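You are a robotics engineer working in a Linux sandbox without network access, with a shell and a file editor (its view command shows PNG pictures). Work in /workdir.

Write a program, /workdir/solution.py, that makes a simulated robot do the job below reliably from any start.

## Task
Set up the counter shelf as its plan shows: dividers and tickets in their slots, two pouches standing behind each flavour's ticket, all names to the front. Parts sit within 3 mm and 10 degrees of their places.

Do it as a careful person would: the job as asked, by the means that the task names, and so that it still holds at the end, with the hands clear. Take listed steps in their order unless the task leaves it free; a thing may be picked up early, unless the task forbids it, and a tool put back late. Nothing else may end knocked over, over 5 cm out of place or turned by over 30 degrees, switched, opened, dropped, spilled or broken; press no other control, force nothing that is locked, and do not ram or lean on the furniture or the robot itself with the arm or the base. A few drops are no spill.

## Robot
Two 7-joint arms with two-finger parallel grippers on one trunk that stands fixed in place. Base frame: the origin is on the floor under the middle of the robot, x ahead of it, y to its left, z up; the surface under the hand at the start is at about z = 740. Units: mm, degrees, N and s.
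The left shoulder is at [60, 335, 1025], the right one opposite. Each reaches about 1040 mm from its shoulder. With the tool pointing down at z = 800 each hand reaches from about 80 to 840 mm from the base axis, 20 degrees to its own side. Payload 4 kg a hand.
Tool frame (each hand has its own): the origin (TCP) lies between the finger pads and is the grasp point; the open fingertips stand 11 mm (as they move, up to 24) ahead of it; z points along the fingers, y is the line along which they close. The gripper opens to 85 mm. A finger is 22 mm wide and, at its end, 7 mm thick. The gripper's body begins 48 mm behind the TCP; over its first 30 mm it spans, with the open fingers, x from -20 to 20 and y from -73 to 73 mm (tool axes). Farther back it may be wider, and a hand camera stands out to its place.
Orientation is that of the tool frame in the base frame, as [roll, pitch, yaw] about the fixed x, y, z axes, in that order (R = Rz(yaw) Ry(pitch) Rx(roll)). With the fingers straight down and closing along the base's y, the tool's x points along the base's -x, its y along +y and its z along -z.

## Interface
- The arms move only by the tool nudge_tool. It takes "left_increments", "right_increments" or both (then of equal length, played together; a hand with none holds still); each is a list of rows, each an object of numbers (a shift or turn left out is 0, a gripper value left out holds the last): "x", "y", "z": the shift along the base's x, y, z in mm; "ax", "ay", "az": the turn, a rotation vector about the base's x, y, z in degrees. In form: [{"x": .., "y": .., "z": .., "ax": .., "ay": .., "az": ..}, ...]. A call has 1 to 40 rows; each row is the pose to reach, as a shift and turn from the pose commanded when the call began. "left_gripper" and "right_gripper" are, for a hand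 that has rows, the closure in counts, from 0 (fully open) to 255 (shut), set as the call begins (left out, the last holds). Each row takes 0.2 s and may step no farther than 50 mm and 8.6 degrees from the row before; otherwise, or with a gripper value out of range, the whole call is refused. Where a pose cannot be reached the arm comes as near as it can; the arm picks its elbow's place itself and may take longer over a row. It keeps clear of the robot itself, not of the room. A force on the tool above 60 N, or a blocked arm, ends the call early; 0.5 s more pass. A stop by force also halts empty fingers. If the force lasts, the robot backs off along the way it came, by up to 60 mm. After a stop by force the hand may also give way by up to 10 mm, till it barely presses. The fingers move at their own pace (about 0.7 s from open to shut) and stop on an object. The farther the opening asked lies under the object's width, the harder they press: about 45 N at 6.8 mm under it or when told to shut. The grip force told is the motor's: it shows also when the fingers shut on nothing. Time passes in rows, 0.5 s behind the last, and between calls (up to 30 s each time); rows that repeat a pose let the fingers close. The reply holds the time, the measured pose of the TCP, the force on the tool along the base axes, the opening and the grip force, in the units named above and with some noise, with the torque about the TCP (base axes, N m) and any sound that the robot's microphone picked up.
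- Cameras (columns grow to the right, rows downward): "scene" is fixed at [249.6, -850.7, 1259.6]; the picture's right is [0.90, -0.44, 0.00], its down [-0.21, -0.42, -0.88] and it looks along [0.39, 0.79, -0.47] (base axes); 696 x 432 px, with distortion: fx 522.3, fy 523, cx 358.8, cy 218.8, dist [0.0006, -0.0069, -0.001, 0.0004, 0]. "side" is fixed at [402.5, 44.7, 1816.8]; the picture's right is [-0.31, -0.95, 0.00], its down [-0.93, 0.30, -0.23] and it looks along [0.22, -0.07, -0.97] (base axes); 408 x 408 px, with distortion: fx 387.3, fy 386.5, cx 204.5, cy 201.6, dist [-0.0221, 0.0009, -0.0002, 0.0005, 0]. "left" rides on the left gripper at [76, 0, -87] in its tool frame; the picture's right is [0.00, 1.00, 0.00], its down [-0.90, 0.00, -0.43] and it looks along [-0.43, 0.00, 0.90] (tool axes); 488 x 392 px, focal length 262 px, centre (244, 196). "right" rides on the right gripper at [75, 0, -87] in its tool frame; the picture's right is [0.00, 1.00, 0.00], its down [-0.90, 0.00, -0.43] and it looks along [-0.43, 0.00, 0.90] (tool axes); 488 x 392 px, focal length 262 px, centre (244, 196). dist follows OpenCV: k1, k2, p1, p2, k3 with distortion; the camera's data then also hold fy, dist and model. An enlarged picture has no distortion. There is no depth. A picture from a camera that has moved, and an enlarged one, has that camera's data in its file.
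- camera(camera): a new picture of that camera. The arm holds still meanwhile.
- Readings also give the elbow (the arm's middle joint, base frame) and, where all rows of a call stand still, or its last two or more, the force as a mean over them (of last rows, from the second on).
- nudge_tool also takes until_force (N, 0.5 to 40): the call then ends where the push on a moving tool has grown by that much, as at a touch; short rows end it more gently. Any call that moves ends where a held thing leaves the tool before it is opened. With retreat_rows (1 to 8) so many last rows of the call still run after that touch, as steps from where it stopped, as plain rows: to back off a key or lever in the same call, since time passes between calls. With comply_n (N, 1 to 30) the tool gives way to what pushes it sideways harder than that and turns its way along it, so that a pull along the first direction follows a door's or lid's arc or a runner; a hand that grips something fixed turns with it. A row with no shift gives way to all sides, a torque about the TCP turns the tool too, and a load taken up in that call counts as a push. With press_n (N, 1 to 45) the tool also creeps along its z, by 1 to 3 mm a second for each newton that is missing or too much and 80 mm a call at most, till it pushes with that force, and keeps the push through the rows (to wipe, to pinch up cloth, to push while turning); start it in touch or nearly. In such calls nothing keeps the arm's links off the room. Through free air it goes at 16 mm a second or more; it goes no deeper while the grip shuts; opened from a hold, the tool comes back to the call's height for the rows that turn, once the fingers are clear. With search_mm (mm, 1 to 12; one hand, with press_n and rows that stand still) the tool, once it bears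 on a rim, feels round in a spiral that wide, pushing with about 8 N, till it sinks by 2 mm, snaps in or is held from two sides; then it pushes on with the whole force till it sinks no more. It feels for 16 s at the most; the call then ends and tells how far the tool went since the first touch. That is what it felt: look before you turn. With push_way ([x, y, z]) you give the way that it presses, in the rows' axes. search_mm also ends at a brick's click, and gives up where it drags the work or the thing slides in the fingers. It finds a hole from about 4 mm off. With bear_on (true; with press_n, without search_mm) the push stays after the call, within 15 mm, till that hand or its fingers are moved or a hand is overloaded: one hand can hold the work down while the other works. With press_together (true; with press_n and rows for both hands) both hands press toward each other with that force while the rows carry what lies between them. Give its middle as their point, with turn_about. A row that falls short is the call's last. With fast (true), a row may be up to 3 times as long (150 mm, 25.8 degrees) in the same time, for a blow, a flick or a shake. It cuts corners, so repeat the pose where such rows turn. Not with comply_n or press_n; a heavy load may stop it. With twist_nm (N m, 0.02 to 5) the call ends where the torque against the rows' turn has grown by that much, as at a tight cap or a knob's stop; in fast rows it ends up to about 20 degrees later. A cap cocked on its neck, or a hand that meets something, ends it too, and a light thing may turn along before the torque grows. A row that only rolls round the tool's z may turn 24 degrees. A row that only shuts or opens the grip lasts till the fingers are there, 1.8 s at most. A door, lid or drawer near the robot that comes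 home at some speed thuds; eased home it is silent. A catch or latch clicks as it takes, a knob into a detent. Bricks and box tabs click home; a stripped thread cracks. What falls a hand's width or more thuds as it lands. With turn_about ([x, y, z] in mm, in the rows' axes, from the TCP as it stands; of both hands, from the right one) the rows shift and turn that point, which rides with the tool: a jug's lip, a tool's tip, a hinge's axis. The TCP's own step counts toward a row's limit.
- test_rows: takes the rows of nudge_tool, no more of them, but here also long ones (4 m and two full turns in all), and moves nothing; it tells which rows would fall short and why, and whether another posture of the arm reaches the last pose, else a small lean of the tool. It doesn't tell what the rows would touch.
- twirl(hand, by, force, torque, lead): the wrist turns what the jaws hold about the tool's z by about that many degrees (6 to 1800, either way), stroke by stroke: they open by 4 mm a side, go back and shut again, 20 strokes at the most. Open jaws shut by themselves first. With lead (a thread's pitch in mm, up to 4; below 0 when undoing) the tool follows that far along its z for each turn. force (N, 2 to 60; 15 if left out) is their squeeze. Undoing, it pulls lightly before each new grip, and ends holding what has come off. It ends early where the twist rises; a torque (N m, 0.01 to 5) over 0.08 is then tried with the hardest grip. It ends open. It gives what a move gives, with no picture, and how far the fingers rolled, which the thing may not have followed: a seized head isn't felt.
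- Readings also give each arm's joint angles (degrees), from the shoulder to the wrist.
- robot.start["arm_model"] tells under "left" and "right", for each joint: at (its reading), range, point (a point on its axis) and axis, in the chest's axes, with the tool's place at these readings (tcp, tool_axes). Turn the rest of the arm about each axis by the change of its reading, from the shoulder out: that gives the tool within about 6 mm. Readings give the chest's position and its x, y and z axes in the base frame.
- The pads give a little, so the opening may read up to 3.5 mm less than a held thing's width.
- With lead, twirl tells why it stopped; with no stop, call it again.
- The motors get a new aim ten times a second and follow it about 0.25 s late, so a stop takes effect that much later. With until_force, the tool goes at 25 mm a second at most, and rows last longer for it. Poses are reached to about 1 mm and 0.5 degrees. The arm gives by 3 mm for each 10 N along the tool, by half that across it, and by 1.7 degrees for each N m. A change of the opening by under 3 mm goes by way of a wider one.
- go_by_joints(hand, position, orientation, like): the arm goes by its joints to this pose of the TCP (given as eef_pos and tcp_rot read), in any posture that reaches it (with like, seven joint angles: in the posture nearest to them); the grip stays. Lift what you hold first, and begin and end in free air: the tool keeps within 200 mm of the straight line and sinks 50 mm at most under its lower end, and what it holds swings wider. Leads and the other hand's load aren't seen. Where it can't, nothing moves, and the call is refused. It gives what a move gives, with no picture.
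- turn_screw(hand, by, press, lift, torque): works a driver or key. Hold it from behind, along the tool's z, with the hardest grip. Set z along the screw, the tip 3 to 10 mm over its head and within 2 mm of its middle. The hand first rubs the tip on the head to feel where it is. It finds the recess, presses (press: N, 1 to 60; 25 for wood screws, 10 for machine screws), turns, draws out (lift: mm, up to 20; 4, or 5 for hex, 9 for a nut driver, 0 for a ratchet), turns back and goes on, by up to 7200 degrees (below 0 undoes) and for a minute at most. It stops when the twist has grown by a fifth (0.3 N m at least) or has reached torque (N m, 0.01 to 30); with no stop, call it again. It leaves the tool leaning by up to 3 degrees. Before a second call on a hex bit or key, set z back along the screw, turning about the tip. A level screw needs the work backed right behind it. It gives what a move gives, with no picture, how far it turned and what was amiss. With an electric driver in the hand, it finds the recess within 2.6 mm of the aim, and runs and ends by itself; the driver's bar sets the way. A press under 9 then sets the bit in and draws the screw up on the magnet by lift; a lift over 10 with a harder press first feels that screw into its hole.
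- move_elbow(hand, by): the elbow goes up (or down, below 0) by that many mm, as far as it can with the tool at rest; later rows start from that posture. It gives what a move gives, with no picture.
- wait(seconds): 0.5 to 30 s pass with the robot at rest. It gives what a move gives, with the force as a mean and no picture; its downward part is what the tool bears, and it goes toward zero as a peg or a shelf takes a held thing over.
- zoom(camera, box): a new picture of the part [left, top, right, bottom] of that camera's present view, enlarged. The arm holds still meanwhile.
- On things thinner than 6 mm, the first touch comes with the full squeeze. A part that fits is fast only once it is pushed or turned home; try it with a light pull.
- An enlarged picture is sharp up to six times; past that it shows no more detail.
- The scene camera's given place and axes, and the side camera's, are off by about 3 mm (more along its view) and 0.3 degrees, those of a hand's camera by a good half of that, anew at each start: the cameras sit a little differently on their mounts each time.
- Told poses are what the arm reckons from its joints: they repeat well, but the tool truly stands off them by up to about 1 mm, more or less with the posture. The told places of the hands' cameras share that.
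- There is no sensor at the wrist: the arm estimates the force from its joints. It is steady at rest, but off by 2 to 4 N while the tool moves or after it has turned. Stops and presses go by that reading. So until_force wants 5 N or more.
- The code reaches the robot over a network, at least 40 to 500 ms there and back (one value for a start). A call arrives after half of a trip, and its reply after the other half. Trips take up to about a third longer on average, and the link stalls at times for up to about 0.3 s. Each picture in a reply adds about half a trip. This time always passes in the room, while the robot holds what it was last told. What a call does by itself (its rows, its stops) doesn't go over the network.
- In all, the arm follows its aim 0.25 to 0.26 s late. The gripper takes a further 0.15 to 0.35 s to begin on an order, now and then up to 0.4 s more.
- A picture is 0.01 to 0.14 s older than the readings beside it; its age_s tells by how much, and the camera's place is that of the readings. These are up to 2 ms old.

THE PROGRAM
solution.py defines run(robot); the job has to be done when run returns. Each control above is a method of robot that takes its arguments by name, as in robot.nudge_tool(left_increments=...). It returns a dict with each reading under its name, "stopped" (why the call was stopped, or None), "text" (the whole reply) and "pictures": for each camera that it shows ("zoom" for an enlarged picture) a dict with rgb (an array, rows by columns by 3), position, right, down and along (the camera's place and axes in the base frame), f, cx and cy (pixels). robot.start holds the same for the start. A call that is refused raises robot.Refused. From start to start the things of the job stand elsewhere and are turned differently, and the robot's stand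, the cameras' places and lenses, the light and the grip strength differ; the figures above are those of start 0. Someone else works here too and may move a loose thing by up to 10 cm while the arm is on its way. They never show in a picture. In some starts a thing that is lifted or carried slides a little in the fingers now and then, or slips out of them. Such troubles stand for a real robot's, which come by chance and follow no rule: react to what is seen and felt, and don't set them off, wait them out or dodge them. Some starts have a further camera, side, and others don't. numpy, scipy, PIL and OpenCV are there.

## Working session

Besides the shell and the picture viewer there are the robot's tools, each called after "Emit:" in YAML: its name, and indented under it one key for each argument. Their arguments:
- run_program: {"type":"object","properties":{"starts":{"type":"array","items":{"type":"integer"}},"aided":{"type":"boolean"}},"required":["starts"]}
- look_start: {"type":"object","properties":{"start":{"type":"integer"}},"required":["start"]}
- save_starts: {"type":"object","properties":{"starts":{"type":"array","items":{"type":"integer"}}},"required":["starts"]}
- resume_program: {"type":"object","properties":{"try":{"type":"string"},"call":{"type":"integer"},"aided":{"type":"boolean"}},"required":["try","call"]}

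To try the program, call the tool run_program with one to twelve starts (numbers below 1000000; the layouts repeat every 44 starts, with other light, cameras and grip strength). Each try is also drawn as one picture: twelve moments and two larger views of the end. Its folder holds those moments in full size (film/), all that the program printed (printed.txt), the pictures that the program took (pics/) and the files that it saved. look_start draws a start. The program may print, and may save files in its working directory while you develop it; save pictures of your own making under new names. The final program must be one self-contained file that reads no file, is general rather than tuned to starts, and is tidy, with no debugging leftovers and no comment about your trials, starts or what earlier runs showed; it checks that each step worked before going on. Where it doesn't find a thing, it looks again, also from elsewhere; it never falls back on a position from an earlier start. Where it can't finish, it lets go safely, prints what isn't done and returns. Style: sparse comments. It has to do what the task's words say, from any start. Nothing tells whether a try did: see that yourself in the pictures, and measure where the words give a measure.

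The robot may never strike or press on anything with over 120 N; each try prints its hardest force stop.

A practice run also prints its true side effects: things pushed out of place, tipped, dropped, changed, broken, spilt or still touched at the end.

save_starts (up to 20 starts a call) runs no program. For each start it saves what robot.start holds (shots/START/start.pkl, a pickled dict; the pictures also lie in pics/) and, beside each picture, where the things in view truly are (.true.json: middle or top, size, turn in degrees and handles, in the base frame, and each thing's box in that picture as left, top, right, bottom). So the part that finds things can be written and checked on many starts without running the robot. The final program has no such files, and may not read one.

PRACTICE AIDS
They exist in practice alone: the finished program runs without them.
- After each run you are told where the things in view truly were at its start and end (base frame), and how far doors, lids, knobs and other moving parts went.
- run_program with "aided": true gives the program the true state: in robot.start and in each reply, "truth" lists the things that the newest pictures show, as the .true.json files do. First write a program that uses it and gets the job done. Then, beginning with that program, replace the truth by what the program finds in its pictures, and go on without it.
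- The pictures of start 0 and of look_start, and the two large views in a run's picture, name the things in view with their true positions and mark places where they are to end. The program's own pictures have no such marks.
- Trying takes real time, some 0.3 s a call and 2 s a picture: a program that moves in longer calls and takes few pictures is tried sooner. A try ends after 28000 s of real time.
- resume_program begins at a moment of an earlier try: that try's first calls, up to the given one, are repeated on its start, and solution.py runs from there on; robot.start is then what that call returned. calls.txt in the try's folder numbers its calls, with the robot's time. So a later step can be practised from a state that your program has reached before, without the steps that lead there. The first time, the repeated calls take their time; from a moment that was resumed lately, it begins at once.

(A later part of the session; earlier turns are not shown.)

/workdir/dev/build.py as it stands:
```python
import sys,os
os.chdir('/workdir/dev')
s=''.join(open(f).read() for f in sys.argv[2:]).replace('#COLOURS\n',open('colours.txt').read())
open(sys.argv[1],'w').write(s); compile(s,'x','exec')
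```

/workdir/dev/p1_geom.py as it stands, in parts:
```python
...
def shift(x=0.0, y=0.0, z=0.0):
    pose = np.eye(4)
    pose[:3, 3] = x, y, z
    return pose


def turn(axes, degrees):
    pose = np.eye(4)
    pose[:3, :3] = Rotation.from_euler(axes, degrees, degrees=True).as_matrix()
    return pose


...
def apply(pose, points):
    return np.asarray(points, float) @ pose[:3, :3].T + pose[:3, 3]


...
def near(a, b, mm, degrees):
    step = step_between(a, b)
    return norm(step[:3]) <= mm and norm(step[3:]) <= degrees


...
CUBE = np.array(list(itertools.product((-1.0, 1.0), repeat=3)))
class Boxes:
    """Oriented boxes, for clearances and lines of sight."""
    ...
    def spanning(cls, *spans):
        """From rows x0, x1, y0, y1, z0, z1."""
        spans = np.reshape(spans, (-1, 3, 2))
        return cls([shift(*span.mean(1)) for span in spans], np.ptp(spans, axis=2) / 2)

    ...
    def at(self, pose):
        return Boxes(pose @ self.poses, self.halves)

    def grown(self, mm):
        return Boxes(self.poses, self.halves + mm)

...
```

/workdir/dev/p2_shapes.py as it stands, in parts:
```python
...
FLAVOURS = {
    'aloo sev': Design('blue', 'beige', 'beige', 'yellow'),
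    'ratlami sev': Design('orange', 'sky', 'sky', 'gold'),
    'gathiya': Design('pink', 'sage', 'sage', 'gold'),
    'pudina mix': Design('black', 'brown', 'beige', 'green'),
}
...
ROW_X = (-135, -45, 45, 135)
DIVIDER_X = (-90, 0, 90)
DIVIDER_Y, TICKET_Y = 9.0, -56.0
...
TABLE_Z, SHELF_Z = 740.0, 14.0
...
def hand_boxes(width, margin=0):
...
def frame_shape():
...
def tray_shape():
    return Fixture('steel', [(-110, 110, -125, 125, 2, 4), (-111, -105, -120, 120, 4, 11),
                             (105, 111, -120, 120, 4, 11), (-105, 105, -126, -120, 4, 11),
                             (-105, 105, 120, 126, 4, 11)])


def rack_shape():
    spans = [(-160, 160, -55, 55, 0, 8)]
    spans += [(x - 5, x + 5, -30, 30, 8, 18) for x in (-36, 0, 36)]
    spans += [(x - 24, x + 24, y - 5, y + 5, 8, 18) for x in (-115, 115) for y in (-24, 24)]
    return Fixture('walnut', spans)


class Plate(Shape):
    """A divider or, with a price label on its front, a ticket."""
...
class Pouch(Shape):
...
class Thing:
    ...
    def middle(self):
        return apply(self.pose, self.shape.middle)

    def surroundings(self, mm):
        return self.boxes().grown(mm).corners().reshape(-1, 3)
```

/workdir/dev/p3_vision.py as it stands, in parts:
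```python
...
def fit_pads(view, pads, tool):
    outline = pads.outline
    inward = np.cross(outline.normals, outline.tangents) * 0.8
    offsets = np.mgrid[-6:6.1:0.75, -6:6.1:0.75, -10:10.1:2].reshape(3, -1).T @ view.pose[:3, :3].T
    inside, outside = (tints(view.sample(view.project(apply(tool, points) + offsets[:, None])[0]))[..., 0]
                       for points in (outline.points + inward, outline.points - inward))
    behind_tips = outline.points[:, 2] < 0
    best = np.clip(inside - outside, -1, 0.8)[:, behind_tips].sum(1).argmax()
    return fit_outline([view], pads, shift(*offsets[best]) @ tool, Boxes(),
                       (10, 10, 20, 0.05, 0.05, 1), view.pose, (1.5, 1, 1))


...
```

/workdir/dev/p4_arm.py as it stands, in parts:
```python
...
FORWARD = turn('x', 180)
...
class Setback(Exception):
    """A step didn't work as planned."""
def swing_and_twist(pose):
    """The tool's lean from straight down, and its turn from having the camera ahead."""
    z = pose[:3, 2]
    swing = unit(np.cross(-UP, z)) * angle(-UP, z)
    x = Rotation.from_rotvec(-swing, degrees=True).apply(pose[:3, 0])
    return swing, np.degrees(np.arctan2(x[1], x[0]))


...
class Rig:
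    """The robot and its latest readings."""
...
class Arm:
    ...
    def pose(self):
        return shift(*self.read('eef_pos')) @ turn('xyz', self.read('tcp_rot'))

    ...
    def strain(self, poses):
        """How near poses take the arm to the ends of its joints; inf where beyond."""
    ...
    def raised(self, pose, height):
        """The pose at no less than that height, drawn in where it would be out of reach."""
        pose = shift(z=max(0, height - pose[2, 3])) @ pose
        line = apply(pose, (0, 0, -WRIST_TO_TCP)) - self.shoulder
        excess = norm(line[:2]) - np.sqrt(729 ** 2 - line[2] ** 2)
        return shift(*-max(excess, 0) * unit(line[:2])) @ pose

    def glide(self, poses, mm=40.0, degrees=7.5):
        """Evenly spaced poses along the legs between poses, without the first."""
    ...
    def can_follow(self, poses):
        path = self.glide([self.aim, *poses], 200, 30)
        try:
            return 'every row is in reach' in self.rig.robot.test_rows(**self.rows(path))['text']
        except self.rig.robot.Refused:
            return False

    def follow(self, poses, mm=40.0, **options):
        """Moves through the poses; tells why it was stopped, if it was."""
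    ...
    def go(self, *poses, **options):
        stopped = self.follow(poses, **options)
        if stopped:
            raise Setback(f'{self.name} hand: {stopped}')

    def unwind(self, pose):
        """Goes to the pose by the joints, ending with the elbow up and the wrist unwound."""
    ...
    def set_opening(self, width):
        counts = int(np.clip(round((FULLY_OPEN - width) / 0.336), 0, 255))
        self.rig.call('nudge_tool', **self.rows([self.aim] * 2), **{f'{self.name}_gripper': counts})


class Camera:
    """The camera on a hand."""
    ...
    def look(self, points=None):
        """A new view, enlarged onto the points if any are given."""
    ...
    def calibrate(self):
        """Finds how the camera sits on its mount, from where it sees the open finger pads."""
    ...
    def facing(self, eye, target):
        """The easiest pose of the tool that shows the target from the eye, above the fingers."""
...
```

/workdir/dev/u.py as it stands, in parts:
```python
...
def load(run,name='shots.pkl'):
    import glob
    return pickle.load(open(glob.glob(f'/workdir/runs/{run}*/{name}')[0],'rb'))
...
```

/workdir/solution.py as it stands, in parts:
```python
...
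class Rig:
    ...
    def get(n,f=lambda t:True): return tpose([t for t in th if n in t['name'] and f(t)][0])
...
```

View /workdir/tmp/a.png

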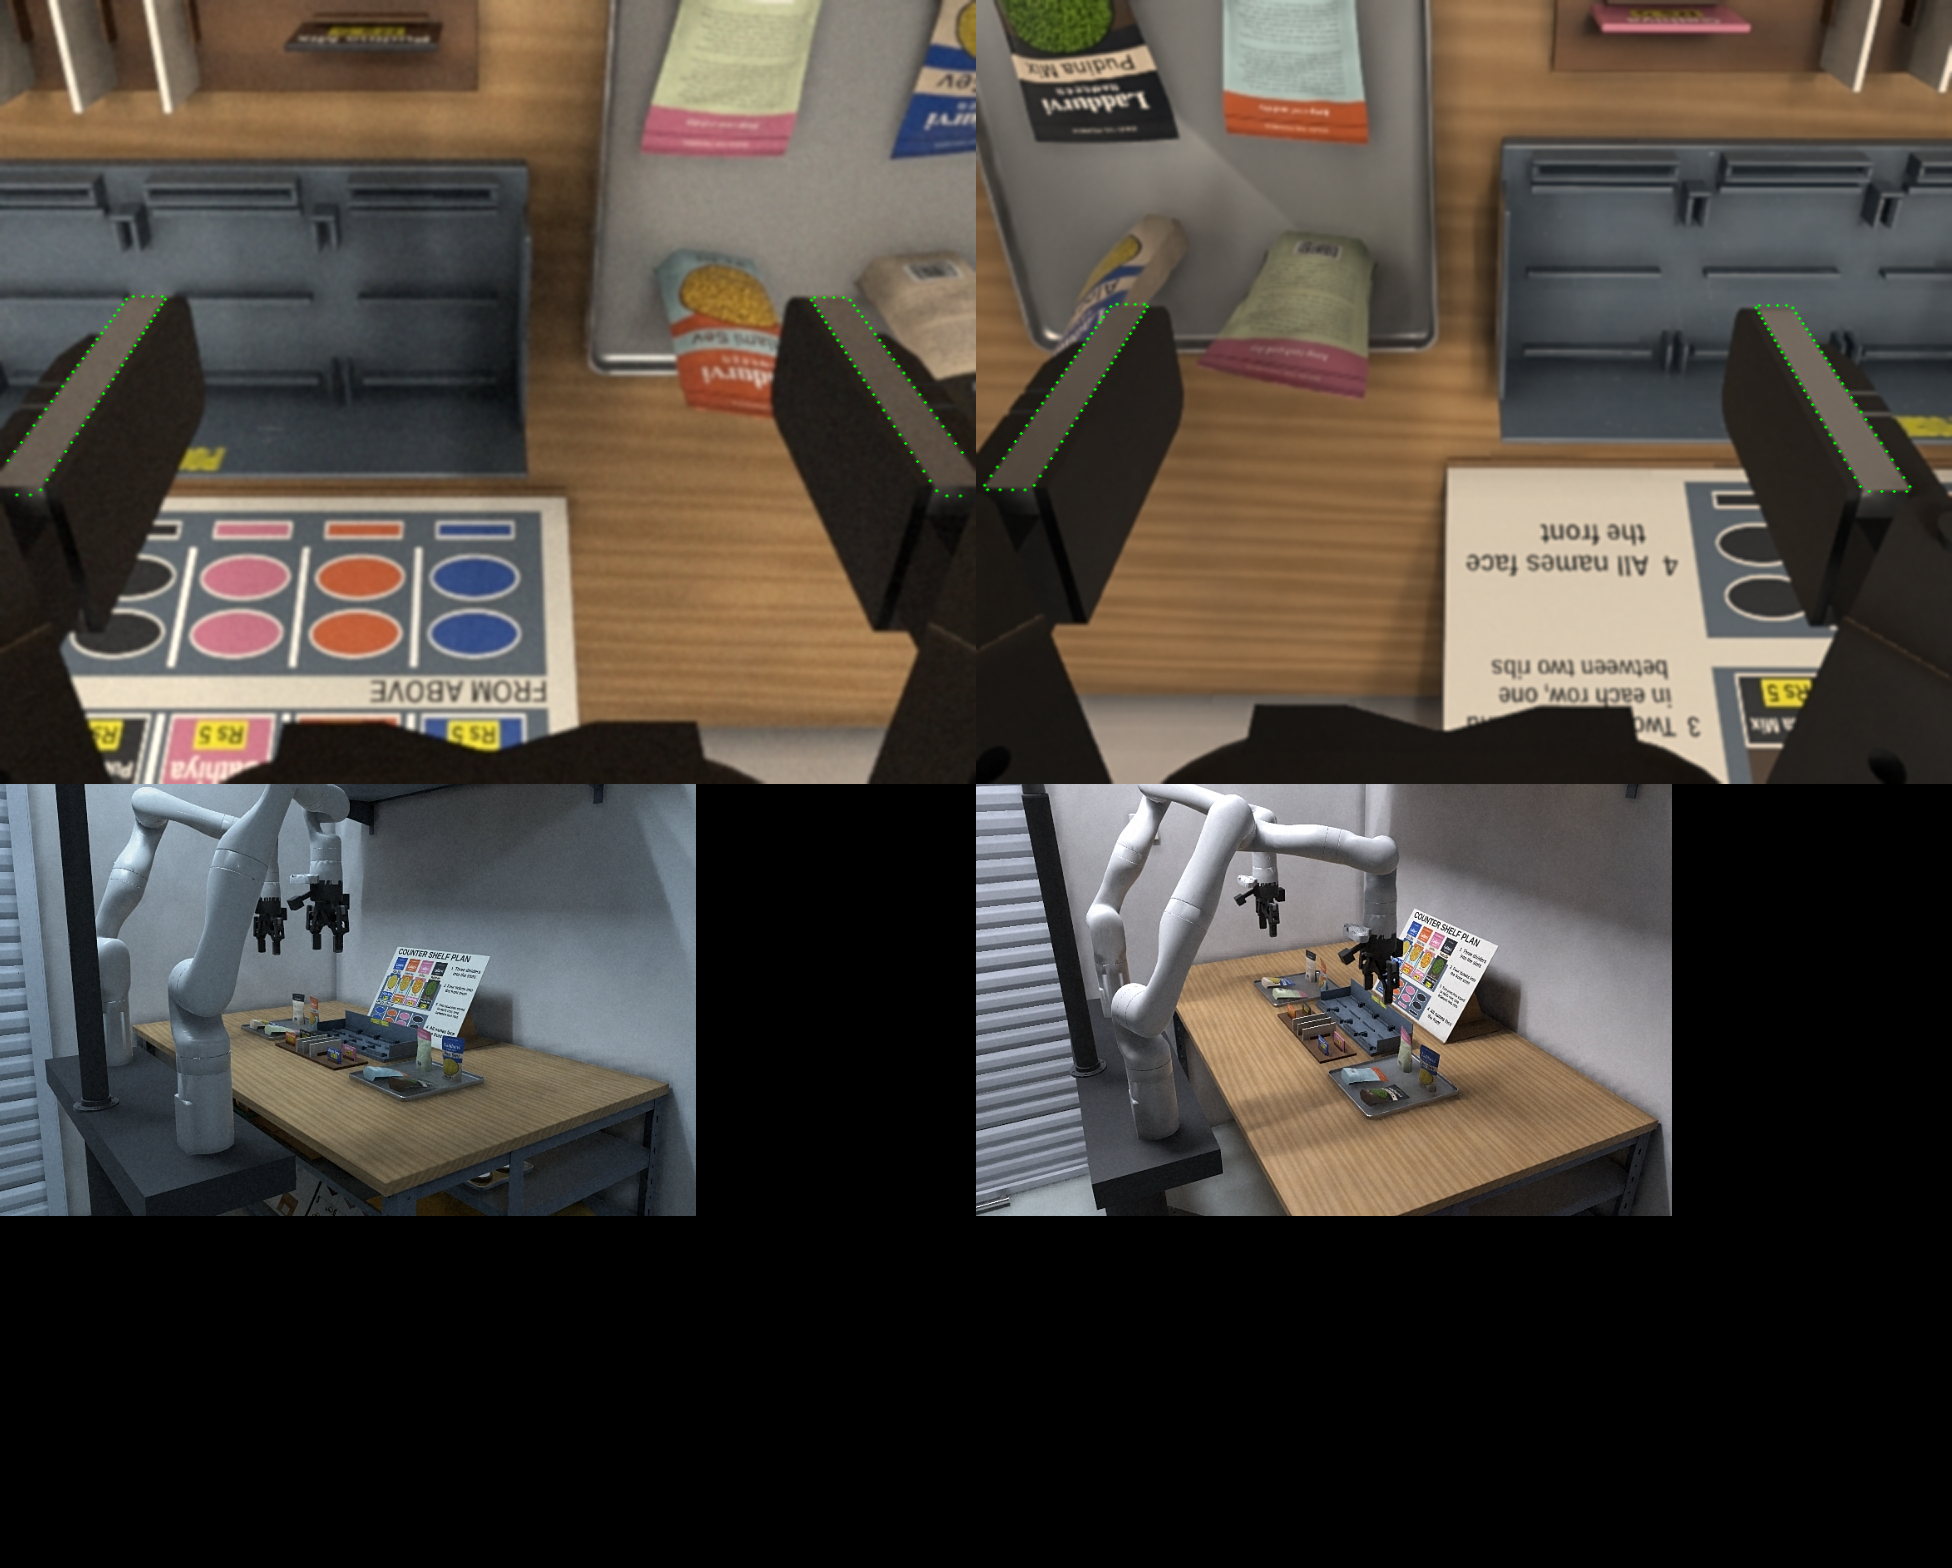

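```bash
cd /workdir/dev && sed -i 's/(10, 10, 20, 0.05, 0.05, 1)/(10, 10, 20, 0.05, 0.05, 3)/' p3_vision.py && cat > p5_counter.py <<'E'


# ---------------------------------------------------------------- the counter

Place = namedtuple('Place', 'name shape pose')
TABLE = Boxes.spanning((0, 1400, -1000, 1000, TABLE_Z - 300, TABLE_Z))
CARD = shift(y=105) @ turn('x', -35)


class Counter:
    """What is known of the things on the table; a pose of None means not found."""

    def __init__(self, rig):
        self.rig = rig
        tray = tray_shape()
        self.frame, self.rack = Thing('frame', frame_shape()), Thing('rack', rack_shape())
        self.fixtures = [self.frame, self.rack, Thing('tray', tray), Thing('tray', tray)]
        self.shapes = {'divider': Plate(102, 'white', labelled=False)}
        for flavour, design in FLAVOURS.items():
            self.shapes[f'{flavour} ticket'] = Plate(60, design.band, labelled=True)
            self.shapes[f'{flavour} pouch'] = Pouch(design)
        self.order = list(FLAVOURS)
        self.loose = [Thing(name, self.shapes[name]) for name, _ in self.layout()]

    def layout(self):
        rows = list(zip(ROW_X, self.order))
        return ([('divider', shift(x, DIVIDER_Y, SHELF_Z) @ turn('z', 90)) for x in DIVIDER_X]
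                + [(f'{flavour} ticket', shift(x, TICKET_Y, SHELF_Z)) for x, flavour in rows]
                + [(f'{flavour} pouch', shift(x, y, SHELF_Z))
                   for y in (BACK_CELL_Y, FRONT_CELL_Y) for x, flavour in rows])

    def places(self):
        return [Thing(name, self.shapes[name], self.frame.pose @ pose) for name, pose in self.layout()]

    def known(self, without=None):
        return [thing for thing in self.fixtures + self.loose
                if thing.pose is not None and thing is not without]

    def boxes(self, without=None):
        return sum((thing.boxes() for thing in self.known(without)), Boxes())

    def card(self):
        return Boxes.spanning((-212, 212, -1, 20, 0, 338)).at(self.frame.pose @ CARD)

    def obstacles(self, without=None):
        wall = Boxes.spanning((-900, -735, -1000, 400, -100, 1000)).at(self.frame.pose)
        return self.boxes(without) + self.card() + wall + TABLE
E
cat > p6_job.py <<'E'


# ---------------------------------------------------------------- planning

STAND_OFF = shift(z=-60)
Carry = namedtuple('Carry', 'cost thing arm grasp target')


def crowding(tool, grasp, obstacles):
    """The cost of the hand's nearness to things as it comes in, shuts and lifts; inf if it would touch."""
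    shut, opened = hand_boxes(grasp.width, 5), hand_boxes(grasp.opening, 5)
    sweep = (shut.at(tool) + shut.at(shift(z=40) @ tool) + opened.at(tool)
             + opened.at(tool @ shift(z=-30)) + opened.at(tool @ STAND_OFF))
    gap = sweep.gap(obstacles, 15)
    return 3 / (gap + 0.5) if gap > 0.2 else np.inf


def reach_cost(arm, tools):
    return arm.strain(np.array([tools, tools @ STAND_OFF, shift(z=60) @ tools])).max(0)


def resting(shape, pose, height=TABLE_Z):
    return shift(z=height - apply(pose, shape.vertices)[:, 2].min()) @ pose


class Planner:
    def __init__(self, rig, counter):
        self.rig, self.counter = rig, counter

    def costs(self, shape, poses, obstacles):
        """The cost of holding a shape at each of some like poses (rows) by each arm and grasp."""
        tools = np.array(poses)[:, None] @ np.array([grasp.tool for grasp in shape.grasps])
        costs = np.stack([reach_cost(arm, tools) for arm in self.rig.arms], 1)
        for k, grasp in enumerate(shape.grasps):
            if np.isfinite(costs[..., k]).any():
                costs[..., k] += grasp.cost / 2 + crowding(tools[0, k], grasp, obstacles)
        return costs.reshape(len(poses), -1)

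    def rests(self, thing):
        """For each stance of a thing, poses on the free part of the table."""
        boxes, shape = self.counter.boxes(thing), thing.shape
        spots = [self.counter.frame.pose @ shift(x, y)
                 for x in (-260, -170, -80, 80, 170, 260) for y in (-290, -350)]
        room = Boxes.spanning((-55, 55, -55, 55, 0, 110))
        spots = [spot for spot in spots if room.at(spot).gap(boxes) > 0]
        return [[resting(shape, spot @ turn('z', yaw) @ stance @ shift(*-shape.middle))
                 for spot in spots for yaw in range(0, 360, 20)] for stance in shape.stances]

    def carry(self, thing, goal):
        """The first carry on the easiest way to the goal, or to a rest if there is no goal."""
        shape, obstacles = thing.shape, self.counter.obstacles(thing)
        ends = [] if goal is None else [goal @ twin for twin in shape.twins if twin[2, 2] > 0]
        rests = self.rests(thing)
        targets = ends + sum(rests, [])
        costs = np.vstack([self.costs(shape, [end], obstacles) for end in ends]
                          + [self.costs(shape, poses, TABLE) + 1.5 for poses in rests])
        to_go = np.where(np.arange(len(targets)) < (len(ends) or len(targets)), 0, np.inf)
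        for _ in range(2):
            to_go = np.minimum(to_go, (costs + (costs + to_go[:, None]).min(0)).min(1))
        totals = self.costs(shape, [thing.pose], obstacles) + costs + to_go[:, None]
        options = list(itertools.product(self.rig.arms, shape.grasps))
        while np.isfinite(totals.min()):
            row, column = np.unravel_index(totals.argmin(), totals.shape)
            arm, grasp = options[column]
            tool = targets[row] @ grasp.tool
            others = self.counter.boxes(thing) + arm.other.boxes().grown(50)
            if row < len(ends) or crowding(tool, grasp, others) < 0.25:
                return Carry(totals[row, column], thing, arm, grasp, targets[row])
            totals[row, column] = np.inf
        return None

    def route(self, arm, target):
        """Poses that lead up, across and down to the target, clear of everything."""
        obstacles = self.counter.obstacles(arm.load)
        body = hand_boxes(arm.width)
        if arm.load:
            body += arm.load.shape.boxes.at(arm.hold)

        def gap(*poses):
            return min(body.at(pose).gap(obstacles) for pose in [poses[0]] + arm.glide(poses, 20, 5))

        least_up, least_down = (min(gap(pose) - 1, 3) for pose in (arm.aim, target))
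        detour = [shift(430, 250 * arm.side, 1000) @ FORWARD]
        for between, height in itertools.product(([], detour), (0, 860, 900, 940, 980, 1030)):
            up, over = arm.raised(arm.aim, height), arm.raised(target, height)
            poses = [up, *between, over, target]
            if (gap(up, *between, over) > 18 and gap(arm.aim, up) > least_up
                    and gap(over, target) > least_down and arm.can_follow(poses)):
                return poses
        raise Setback(f'no way for the {arm.name} hand')


# ---------------------------------------------------------------- the job

class Job:
    def __init__(self, robot):
        self.rig = Rig(robot)
        self.counter = Counter(self.rig)
        self.planner = Planner(self.rig, self.counter)

    def travel(self, arm, target):
        arm.go(*self.planner.route(arm, target), mm=28 if arm.load else 40)

    def lookout(self, arm, target=(0, -50, 30)):
        eye, target = apply(self.counter.frame.pose, [(-400 * arm.side, -270, 450), target])
        return arm.camera.facing(eye, target)

    def pick(self, arm, thing, grasp):
        arm.set_opening(grasp.opening)
        self.travel(arm, thing.pose @ grasp.tool @ STAND_OFF)
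        self.counter.look_at(thing, arm)
        tool = thing.pose @ grasp.tool
        arm.go(tool @ shift(z=-35), mm=15)
        arm.go(tool, mm=6, until_force=12)
        arm.set_opening(grasp.width - thing.shape.squeeze)
        if abs(arm.width - grasp.width) > 2 + grasp.width / 12:
            raise Setback(f'no hold on the {thing.name}')
        arm.load, arm.hold = thing, inv(grasp.tool)
        arm.go(shift(z=25) @ tool, mm=6, until_force=15)

    def put(self, arm, grasp, target):
        thing = arm.load
        self.travel(arm, shift(z=65) @ target @ inv(arm.hold))
        self.counter.look_at_load(arm)
        arm.go(shift(z=65) @ target @ inv(arm.hold), shift(z=20) @ target @ inv(arm.hold), mm=6, until_force=10)
        self.counter.look_at_load(arm)
        arm.follow([shift(z=19) @ target @ inv(arm.hold), shift(z=-1) @ target @ inv(arm.hold)], mm=3,
                   until_force=thing.shape.seating_force)
        thing.pose = arm.pose @ arm.hold
        arm.set_opening(grasp.opening)
        arm.load = None
        arm.go(arm.aim @ STAND_OFF, mm=12)
        self.counter.look_at(thing, arm)

    def run(self):
        counter = self.counter
        for arm in self.rig.arms:
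            arm.camera.calibrate()
            arm.unwind(arm.camera.facing(np.array([400, 380 * arm.side, 1200]), np.array([620, 0, TABLE_Z])))
        counter.take_stock([arm.camera.look() for arm in self.rig.arms])
        for x in (-325, 325, 0):
            for arm in self.rig.arms:
                self.travel(arm, self.lookout(arm, (x, -50, 30)))
            region = apply(counter.frame.pose, CUBE * (170, 150, 40) + (x, -70, 40))
            counter.take_stock([arm.camera.look(region) for arm in self.rig.arms])
        for _ in range(24):
            places = counter.places()
            def fills(t, p):
                return t.shape is p.shape and any(near(t.pose @ w, p.pose, 4, 8) for w in t.shape.twins)
            todo = [p for p in places if not any(fills(t, p) for t in counter.loose)]
            if not todo:
                break
            spare = [t for t in counter.loose if t.shape is todo[0].shape and not any(fills(t, p) for p in places)]
            carry = min(filter(None, (self.planner.carry(t, todo[0].pose) for t in spare)), key=lambda c: c.cost)
            arm = carry.arm
            try:
                self.pick(arm, carry.thing, carry.grasp)
                self.put(arm, carry.grasp, carry.target)
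            except Setback as setback:
                print(setback)
                arm.set_opening(carry.grasp.opening)
                arm.load = None
                arm.go(arm.aim @ STAND_OFF)
            self.travel(arm, self.lookout(arm))
            counter.take_stock([arm.camera.look(region) for arm in self.rig.arms])


def run(robot):
    Job(robot).run()
E
cat > d_log.py <<'E'


# ---- development only
import pickle, time, traceback, builtins
_log=open('log.txt','w'); _shots=[]; _S={'truth':{}, 'tag':'', 'job':None}
np.set_printoptions(precision=1,suppress=True,linewidth=200)
def log(*a): builtins.print(*a,file=_log,flush=True)
def print(*a): builtins.print(*a); log('PRINT',*a)
def _call(self,control,_o=Rig.call,**kw):
    try: _o(self,control,**kw)
    except Setback as e: log('REFUSED',control,e); raise
    r=self.reading; h=kw.get('hand') or ('left' if 'left_increments' in kw else 'right')
    extra=[l for l in r['text'].split('\n') if not l.startswith(('left_','right_','chest','clock'))and 'joints allow' not in l and l!=r['stopped']]
    log('   ',r['clock'],h[0],control[0],{k:v for k,v in kw.items() if k in('until_force','press_n',h+'_gripper')} or '',r[h+'_eef_pos'],'q',np.round(r[h+'_joint angles']).astype(int),'F',r[h+'_force'],'w',r[h+'_gripper_width'],r[h+'_gripper_force'],*extra)
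Rig.call=_call
class _Robot:
    def __init__(s,r): s.r=r
    def __getattr__(s,n):
        f=getattr(s.r,n)
        if n=='test_rows':
            def g(**k):
                r=f(**k)
                if 'every row is in reach' not in r['text']: log('    TEST',r['text'][:300].replace('\n',' | '))
                return r
            return g
        if n not in('camera','zoom'): return f
        def g(**k):
            r=f(**k); _S['last']=r; return r
        return g
def _look(self,points=None,_o=Camera.look):
    v=_o(self,points); r=_S['last']; p=dict(list(r['pictures'].values())[0]); arms=self.arm.rig.arms
    p['png']=cv2.imencode('.png',p.pop('rgb'))[1]
    c=_S['job'].counter
    p.update(cam=self.arm.name,tag=_S['tag'],truth=r.get('truth'),pose=v.pose.copy(),gain=self.gain,boxes=(v.robot.poses,v.robot.halves),
        T={a.name:a.pose for a in arms},w={a.name:a.width for a in arms},hold={a.name:(c.loose.index(a.load),a.hold) for a in arms if a.load},
        known=[(t.name,t.pose) for t in c.fixtures+c.loose],clock=self.arm.rig.reading['clock'])
    v.truth=p['truth']; v.index=len(_shots); _shots.append(p); return v
Camera.look=_look
def tname(t): return t['name'].replace('small ','').replace('row ','').replace('counter shelf ','')
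def tpose(t):
    c=shift(*t['centre'])@turn('z',t['yaw']+(90 if 'divider' in t['name'] else 0))
    if t['tilt']>45: c=c@turn('x',t['tilt']*np.sign(t['yaw']))
    c=c@shift(z=-t['size'][2]/2)
    if 'frame' in t['name']: c[2,3]=740
    return c
def _pick(self,arm,thing,grasp,_o=Job.pick):
    log('PICK',thing.name,arm.name,thing.middle(),'width %.1f'%grasp.width,'approach',(grasp.tool[:3,2]*100).round()); return _o(self,arm,thing,grasp)
Job.pick=_pick
def _carry(self,thing,goal,*a,_o=Planner.carry):
    t=time.time(); c=_o(self,thing,goal,*a)
    log('PLAN',thing.name,thing.middle(),c and ('%.1f'%c.cost,c.arm.name,c.target[:3,3].round().tolist(),c.target[:3,2].round(1).tolist()),'%.1fs'%(time.time()-t)); return c
Planner.carry=_carry
def run(robot):
    t=time.time()
    try:
        _S['job']=job=Job(_Robot(robot)); job.run()
    except Exception: print(traceback.format_exc())
    pickle.dump((robot.start,_shots),open('shots.pkl','wb')); print('real',round(time.time()-t),'cpu',round(time.process_time()),'pics',len(_shots))
E
cat > d_true.py <<'E'
def _update(c,truth,only=None):
    used=set()
    pairs=sorted(((0 if th.pose is None else norm(th.middle()-t['centre']),i,j) for i,th in enumerate(c.fixtures+c.loose) for j,t in enumerate(truth) if tname(t)==th.name and (only is None or th is only)))
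    for d,i,j in pairs:
        if ('a',i) in used or j in used: continue
        used|={('a',i),j}; th=(c.fixtures+c.loose)[i]; t=truth[j]
        if d>2.5 or only: log('  TRUTH',th.name,t['centre'],t['yaw'],t['tilt'],'off',t['centre']-th.middle())
        th.pose=tpose(t)
def _stock(self,views):
    if self.frame.pose is None:
        _update(self,self.rig.robot.start['truth'])
        d=sorted([t for t in self.loose if t.name=='divider'],key=lambda t:t.pose[1,3])[1]; self.rack.pose=d.pose@turn('z',-90)@shift(z=-8)
        for k,s in((2,1),(3,-1)):
            m=np.mean([t.middle() for t in self.loose if 'pouch' in t.name and s*(t.pose[1,3]-self.frame.pose[1,3])>0],0)
            self.fixtures[k].pose=shift(m[0],m[1],740)@turn('z',-90)
    for v in views: _update(self,v.truth)
def _look_at(self,thing,arm):
    _S['tag']=('at',self.loose.index(thing),arm.name); v=arm.camera.look(thing.surroundings(25)); _S['tag']=''
    _update(self,v.truth,thing)
def _look_load(self,arm):
    thing=arm.load; thing.pose=P=arm.pose@arm.hold
    _S['tag']=('load',self.loose.index(thing),arm.name); v=arm.camera.look(thing.surroundings(25)); v=arm.other.camera.look(thing.surroundings(50)); _S['tag']=''
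    _update(self,v.truth,thing); thing.pose=P
Counter.take_stock=_stock; Counter.look_at=_look_at; Counter.look_at_load=_look_load
E
python3 build.py ../solution.py p1_geom.py p2_shapes.py p3_vision.py p4_arm.py p5_counter.py p6_job.py d_log.py d_true.py
cat > fake.py <<'E'
# kinematics-free stand-in to check planning offline
import sys,pickle,json,glob,os,runpy,numpy as np
from scipy.spatial.transform import Rotation as R
os.chdir('/workdir/tmp')
m=runpy.run_path('/workdir/solution.py'); globals().update({k:v for k,v in m.items() if k!='print'})
for s in map(int,sys.argv[1:]):
    d=pickle.load(open(f'../shots/{s}/start.pkl','rb')); d['truth']=json.load(open(f'../shots/{s}/pics/000_scene.true.json'))['things']
    class Rb: start=d
    j=Job(Rb()); c=j.counter; c.take_stock([]); print('start',s,c.frame.pose[:3,3])
    if any(t.pose is None for t in c.loose): continue
    for a in j.rig.arms:
        for x in(-325,325,0):
            T=j.lookout(a,(x,-50,30)); print('  look',a.name,x,T[:3,3],swing_and_twist(T),a.strain(T).round(1),apply(T,(0,0,-310)))
        d[a.name+'_eef_pos']=T[:3,3]; d[a.name+'_tcp_rot']=R.from_matrix(T[:3,:3]).as_euler('xyz',degrees=True); d[a.name+'_elbow']=a.shoulder+[0,0,420]
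    done=[]
    for p in c.places():
        for k in range(4):
            t0=time.time();cs=[x for x in (j.planner.carry(t,p.pose) for t in c.loose if t.shape is p.shape and t not in done) if x]
            if not cs: print('  NONE',p.name);break
            x=min(cs,key=lambda x:x.cost); print('  ',p.name,round(x.cost,1),x.arm.name,round(x.grasp.width),(x.grasp.tool[:3,2]*100).round(),x.target[:3,3],x.target[:3,2],round(time.time()-t0,1)); x.thing.pose=x.target
            if norm(x.target[:3,3]-p.pose[:3,3])<1: done.append(x.thing);break
E
python3 fake.py 0 4 2
```

```text
start 0 [698. -70. 740.]
  look left -325 [ 448.1  268.4 1094.4] (array([  2.9, -34.3,   0. ]), np.float64(61.40299393604821)) 0.0 [ 273.4  253.5 1350. ]
  look left 325 [ 426.1  215.5 1175.3] (array([-45.2, -24.3,   0. ]), np.float64(70.76842915736506)) 0.0 [ 311.5  428.6 1369.1]
  look left 0 [ 433.7  225.5 1141.1] (array([-28.7, -30.1,   0. ]), np.float64(65.37972914401895)) 0.0 [ 285.   367.7 1373. ]
  look right -325 [ 426.7 -356.6 1175.6] (array([ 45.2, -24.2,   0. ]), np.float64(-70.76323095444904)) 0.0 [ 312.5 -569.8 1369.4]
  look right 325 [ 429.3 -462.5 1075.9] (array([ 12. , -40.6,   0. ]), np.float64(11.566059501236468)) 0.0 [ 228.9 -521.7 1305. ]
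  look right 0 [ 434.2 -366.5 1141.8] (array([ 28.7, -30. ,   0. ]), np.float64(-65.3855403039157)) 0.0 [ 285.8 -508.8 1373.8]
   divider 0.9 left 3 [ 17.   0. -98.] [707.  20. 754.] [0. 0. 1.] 0.7
   divider 0.9 right 3 [   9.    0. -100.] [707. -70. 754.] [0. 0. 1.] 0.5
   divider 0.7 right 3 [   9.    0. -100.] [ 707. -160.  754.] [0. 0. 1.] 0.2
   aloo sev ticket 0.9 left 3 [ 17.   0. -98.] [642.  65. 754.] [0. 0. 1.] 0.3
   ratlami sev ticket 0.7 right 3 [  -0.   -0. -100.] [642. -25. 754.] [0. 0. 1.] 0.3
   gathiya ticket 0.7 right 3 [  -0.   -0. -100.] [ 642. -115.  754.] [0. 0. 1.] 0.3
   pudina mix ticket 0.7 right 3 [  -0.   -0. -100.] [ 642. -205.  754.] [0. 0. 1.] 0.3
   aloo sev pouch 3.9 right 68 [  -0.   -0. -100.] [408.  10. 740.] [0. 0. 1.] 1.0
   aloo sev pouch 0.5 left 68 [ -0.  26. -97.] [726.7  65.  754. ] [0. 0. 1.] 1.0
   ratlami sev pouch 1.9 left 68 [ -0.  34. -94.] [726.7 -25.  754. ] [0. 0. 1.] 1.0
   gathiya pouch 2.5 right 8 [-17.  -0. -98.] [ 726.7 -115.   754. ] [0. 0. 1.] 1.0
   pudina mix pouch 2.0 left 65 [ -0.  77. -64.] [ 726.7 -205.   754. ] [0. 0. 1.] 1.0
   aloo sev pouch 7.1 left 62 [ -0.  97. -26.] [ 348. -330.  740.] [0. 0. 1.] 0.5
   aloo sev pouch 0.7 left 68 [ -0.  34. -94.] [678.2  65.  754. ] [0. 0. 1.] 0.6
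   ratlami sev pouch 8.1 right 62 [ -0. -97. -26.] [408. 190. 740.] [0. 0. 1.] 0.5
   ratlami sev pouch 1.4 right 8 [-34.  -0. -94.] [678.2 -25.  754. ] [0. 0. 1.] 0.6
   gathiya pouch 8.1 left 62 [ -0. -98. -17.] [ 348. -330.  740.] [0. 0. 1.] 0.5
   gathiya pouch 0.9 right 8 [-17.  -0. -98.] [ 678.2 -115.   754. ] [0. 0. 1.] 0.6
   pudina mix pouch 8.1 right 62 [ -0.  97. -26.] [348. 190. 740.] [0. 0. 1.] 0.5
   pudina mix pouch 0.7 right 8 [  -0.   -0. -100.] [ 678.2 -205.   754. ] [0. 0. 1.] 0.6
start 4 [648.  30. 740.]
  look left -325 [ 405.6  365.1 1099.1] (array([  3.9, -32.1,   0. ]), np.float64(71.34758314972099)) 0.0 [ 241.   345.4 1361.1]
  look left 325 [ 376.5  315.9 1175.1] (array([-45.3, -24.2,   0. ]), np.float64(70.60308371935969)) 0.0 [ 262.5  529.5 1368.8]
  look left 0 [ 384.1  326.1 1141.1] (array([-28.8, -29.9,   0. ]), np.float64(65.22683892801639)) 0.0 [ 235.9  468.6 1373.1]
  look right -325 [ 376.1 -257.3 1175. ] (array([ 45.3, -24.3,   0. ]), np.float64(-70.7811915578168)) 0.0 [ 261.7 -470.7 1368.5]
  look right 325 [ 404.8 -306.  1099.9] (array([ -3.9, -32.2,   0. ]), np.float64(-71.49665037491528)) 0.0 [ 240.  -286.2 1361.6]
  look right 0 [ 383.6 -267.4 1141.3] (array([ 28.8, -30. ,   0. ]), np.float64(-65.39316324853047)) 0.0 [ 235.2 -409.9 1373.1]
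   divider 0.6 left 3 [  -0.   -0. -100.] [657. 120. 754.] [0. 0. 1.] 0.7
   divider 0.6 left 3 [   9.    0. -100.] [657.  30. 754.] [0. 0. 1.] 0.5
   divider 0.6 right 3 [  -0.   -0. -100.] [657. -60. 754.] [0. 0. 1.] 0.2
   aloo sev ticket 0.7 left 3 [  -0.   -0. -100.] [592. 165. 754.] [0. 0. 1.] 0.3
   ratlami sev ticket 0.8 right 3 [  -9.   -0. -100.] [592.  75. 754.] [0. 0. 1.] 0.3
   gathiya ticket 0.7 left 3 [  -0.   -0. -100.] [592. -15. 754.] [0. 0. 1.] 0.3
   pudina mix ticket 0.7 right 3 [  -0.   -0. -100.] [ 592. -105.  754.] [0. 0. 1.] 0.3
   aloo sev pouch 1.0 right 67 [ -0.  57. -82.] [676.7 165.  754. ] [0. 0. 1.] 1.1
   ratlami sev pouch 0.9 left 8 [ 17.   0. -98.] [676.7  75.  754. ] [0. 0. 1.] 1.1
   gathiya pouch 1.2 right 8 [-34.  -0. -94.] [676.7 -15.  754. ] [0. 0. 1.] 1.1
   pudina mix pouch 2.1 left 8 [ 50.   0. -87.] [ 676.7 -105.   754. ] [0. 0. 1.] 1.1
   aloo sev pouch 7.1 left 62 [ -0.  94. -34.] [ 298. -230.  740.] [0. 0. 1.] 0.5
   aloo sev pouch 0.6 left 68 [  -0.   -0. -100.] [628.2 165.  754. ] [0. 0. 1.] 0.6
   ratlami sev pouch 7.2 right 62 [ -0. -94. -34.] [358. 290. 740.] [0. 0. 1.] 0.5
   ratlami sev pouch 0.8 left 8 [ 17.   0. -98.] [628.2  75.  754. ] [0. 0. 1.] 0.6
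   gathiya pouch 8.3 left 62 [ -0. -94. -34.] [ 298. -230.  740.] [0. 0. 1.] 0.5
   gathiya pouch 0.8 left 8 [ 17.   0. -98.] [628.2 -15.  754. ] [0. 0. 1.] 0.6
   pudina mix pouch 7.0 right 62 [ -0.  94. -34.] [298. 290. 740.] [0. 0. 1.] 0.5
   pudina mix pouch 0.9 right 8 [ 17.   0. -98.] [ 628.2 -105.   754. ] [0. 0. 1.] 0.6
start 2 [698. -20. 740.]
  look left -325 [ 455.2  314.9 1098.8] (array([  3.8, -32.1,   0. ]), np.float64(71.31665933982086)) 0.0 [ 290.6  295.3 1360.7]
  look left 325 [ 426.1  265.7 1175. ] (array([-45.3, -24.2,   0. ]), np.float64(70.58126768057974)) 0.0 [ 312.   479.3 1368.6]
  look left 0 [ 433.7  275.8 1140.9] (array([-28.8, -30. ,   0. ]), np.float64(65.19990892774658)) 0.0 [ 285.5  418.5 1372.8]
  look right -325 [ 426.4 -305.8 1176.5] (array([ 45.3, -24.2,   0. ]), np.float64(-70.7774343833781)) 0.0 [ 312.1 -519.3 1370. ]
  look right 325 [ 455.4 -354.  1099.9] (array([ -3.8, -32.1,   0. ]), np.float64(-71.49915849347171)) 0.0 [ 290.7 -334.3 1361.8]
  look right 0 [ 433.8 -315.5 1142.3] (array([ 28.8, -30. ,   0. ]), np.float64(-65.39079636044048)) 0.0 [ 285.4 -458.1 1374.2]
   divider 0.8 left 3 [ 17.   0. -98.] [707.  70. 754.] [0. 0. 1.] 0.7
   divider 0.9 right 3 [ 17.   0. -98.] [707. -20. 754.] [0. 0. 1.] 0.5
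   divider 0.6 right 3 [   9.    0. -100.] [ 707. -110.  754.] [0. 0. 1.] 0.2
   aloo sev ticket 0.7 left 3 [  -0.   -0. -100.] [642. 115. 754.] [0. 0. 1.] 0.3
   ratlami sev ticket 0.7 left 3 [  -0.   -0. -100.] [642.  25. 754.] [0. 0. 1.] 0.3
   gathiya ticket 0.7 right 3 [  -0.   -0. -100.] [642. -65. 754.] [0. 0. 1.] 0.3
   pudina mix ticket 0.8 right 3 [  -9.   -0. -100.] [ 642. -155.  754.] [0. 0. 1.] 0.3
   aloo sev pouch 3.2 right 68 [ -0.  42. -91.] [726.7 115.  754. ] [0. 0. 1.] 1.0
   ratlami sev pouch 1.6 left 68 [ -0.  26. -97.] [726.7  25.  754. ] [0. 0. 1.] 1.0
   gathiya pouch 2.3 right 8 [-34.  -0. -94.] [726.7 -65.  754. ] [0. 0. 1.] 1.1
   pudina mix pouch 4.6 left 68 [  -0.   -0. -100.] [408.  60. 740.] [0. 0. 1.] 1.0
   pudina mix pouch 1.2 right 68 [ -0.  17. -98.] [ 726.7 -155.   754. ] [0. 0. 1.] 1.1
   aloo sev pouch 6.9 left 62 [ -0.  97. -26.] [ 408. -280.  740.] [0. 0. 1.] 0.5
   aloo sev pouch 0.7 left 68 [ -0.  26. -97.] [678.2 115.  754. ] [0. 0. 1.] 0.6
   ratlami sev pouch 7.5 right 62 [ -0. -94. -34.] [348. 240. 740.] [0. 0. 1.] 0.5
   ratlami sev pouch 1.2 left 8 [ 34.   0. -94.] [678.2  25.  754. ] [0. 0. 1.] 0.6
   gathiya pouch 8.6 left 62 [ -0. -98. -17.] [ 348. -280.  740.] [0. 0. 1.] 0.5
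   gathiya pouch 1.1 right 8 [-17.  -0. -98.] [678.2 -65.  754. ] [0. 0. 1.] 0.6
   pudina mix pouch 7.0 right 62 [ -0.  94. -34.] [348. 240. 740.] [0. 0. 1.] 0.5
   pudina mix pouch 0.8 right 8 [  -0.   -0. -100.] [ 678.2 -155.   754. ] [0. 0. 1.] 0.6
```

Emit:
run_program:
  starts: [2]
  aided: true

```text
start 2: the program ran to its end; ended at 380 s after 285 calls; force stops 0; side effects: none; picture: runs/007_start2/film.png
truly, at the start (base frame, mm): counter shelf frame middle [698.0, -20.0, 777.0], turned -90.0 degrees; row divider middle [546.0, 16.0, 766.0], turned -90.0 degrees; row divider middle [546.0, -20.0, 766.0], turned -90.0 degrees; row divider middle [546.0, -56.0, 766.0], turned -90.0 degrees; aloo sev ticket middle [522.0, -135.0, 766.0], turned -90.0 degrees; small aloo sev pouch middle [579.0, 362.0, 755.0], turned -86.0 degrees; small aloo sev pouch middle [676.0, -391.0, 796.0], turned -80.0 degrees; ratlami sev ticket middle [522.0, 95.0, 766.0], turned -90.0 degrees; small ratlami sev pouch middle [555.0, -294.0, 755.0], turned 87.0 degrees; small ratlami sev pouch middle [698.0, 254.0, 797.0], turned -100.0 degrees; gathiya ticket middle [570.0, -135.0, 766.0], turned -90.0 degrees; small gathiya pouch middle [579.0, 251.0, 754.0], turned 87.0 degrees; small gathiya pouch middle [673.0, -289.0, 796.0], turned 84.0 degrees; pudina mix ticket middle [570.0, 95.0, 766.0], turned -90.0 degrees; small pudina mix pouch middle [558.0, -391.0, 755.0], turned -85.0 degrees; small pudina mix pouch middle [697.0, 357.0, 796.0], turned 96.0 degrees
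truly, at the end (base frame, mm): counter shelf frame middle [698.0, -20.0, 777.0], turned -90.0 degrees; row divider middle [707.0, -20.0, 772.0], turned -90.0 degrees; row divider middle [706.0, -110.0, 772.0], turned -90.0 degrees; row divider middle [707.0, 70.0, 772.0], turned -90.0 degrees; aloo sev ticket middle [642.0, 115.0, 772.0], turned -90.0 degrees; small aloo sev pouch middle [579.0, 362.0, 755.0], turned -86.0 degrees; small aloo sev pouch middle [728.0, 114.0, 806.0], turned -90.0 degrees; ratlami sev ticket middle [642.0, 25.0, 772.0], turned -90.0 degrees; small ratlami sev pouch middle [555.0, -294.0, 755.0], turned 87.0 degrees; small ratlami sev pouch middle [727.0, 26.0, 807.0], turned -90.0 degrees; gathiya ticket middle [642.0, -65.0, 772.0], turned -90.0 degrees; small gathiya pouch middle [579.0, 251.0, 754.0], turned 87.0 degrees; small gathiya pouch middle [437.0, 207.0, 750.0], turned 13.0 degrees; pudina mix ticket middle [642.0, -155.0, 772.0], turned -90.0 degrees; small pudina mix pouch middle [558.0, -391.0, 755.0], turned -85.0 degrees; small pudina mix pouch middle [697.0, 357.0, 796.0], turned 96.0 degrees
no way for the right hand
Traceback (most recent call last):
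  File "solution.py", line 1083, in run
    _S['job']=job=Job(_Robot(robot)); job.run()
                                      ~~~~~~~^^
  File "solution.py", line 1022, in run
    self.travel(arm, self.lookout(arm))
    ~~~~~~~~~~~^^^^^^^^^^^^^^^^^^^^^^^^
  File "solution.py", line 960, in travel
    arm.go(*self.planner.route(arm, target), mm=28 if arm.load else 40)
            ~~~~~~~~~~~~~~~~~~^^^^^^^^^^^^^
  File "solution.py", line 948, in route
    raise Setback(f'no way for the {arm.name} hand')
<run_path>.Setback: no way for the right hand

real 605 cpu 11 pics 91
```

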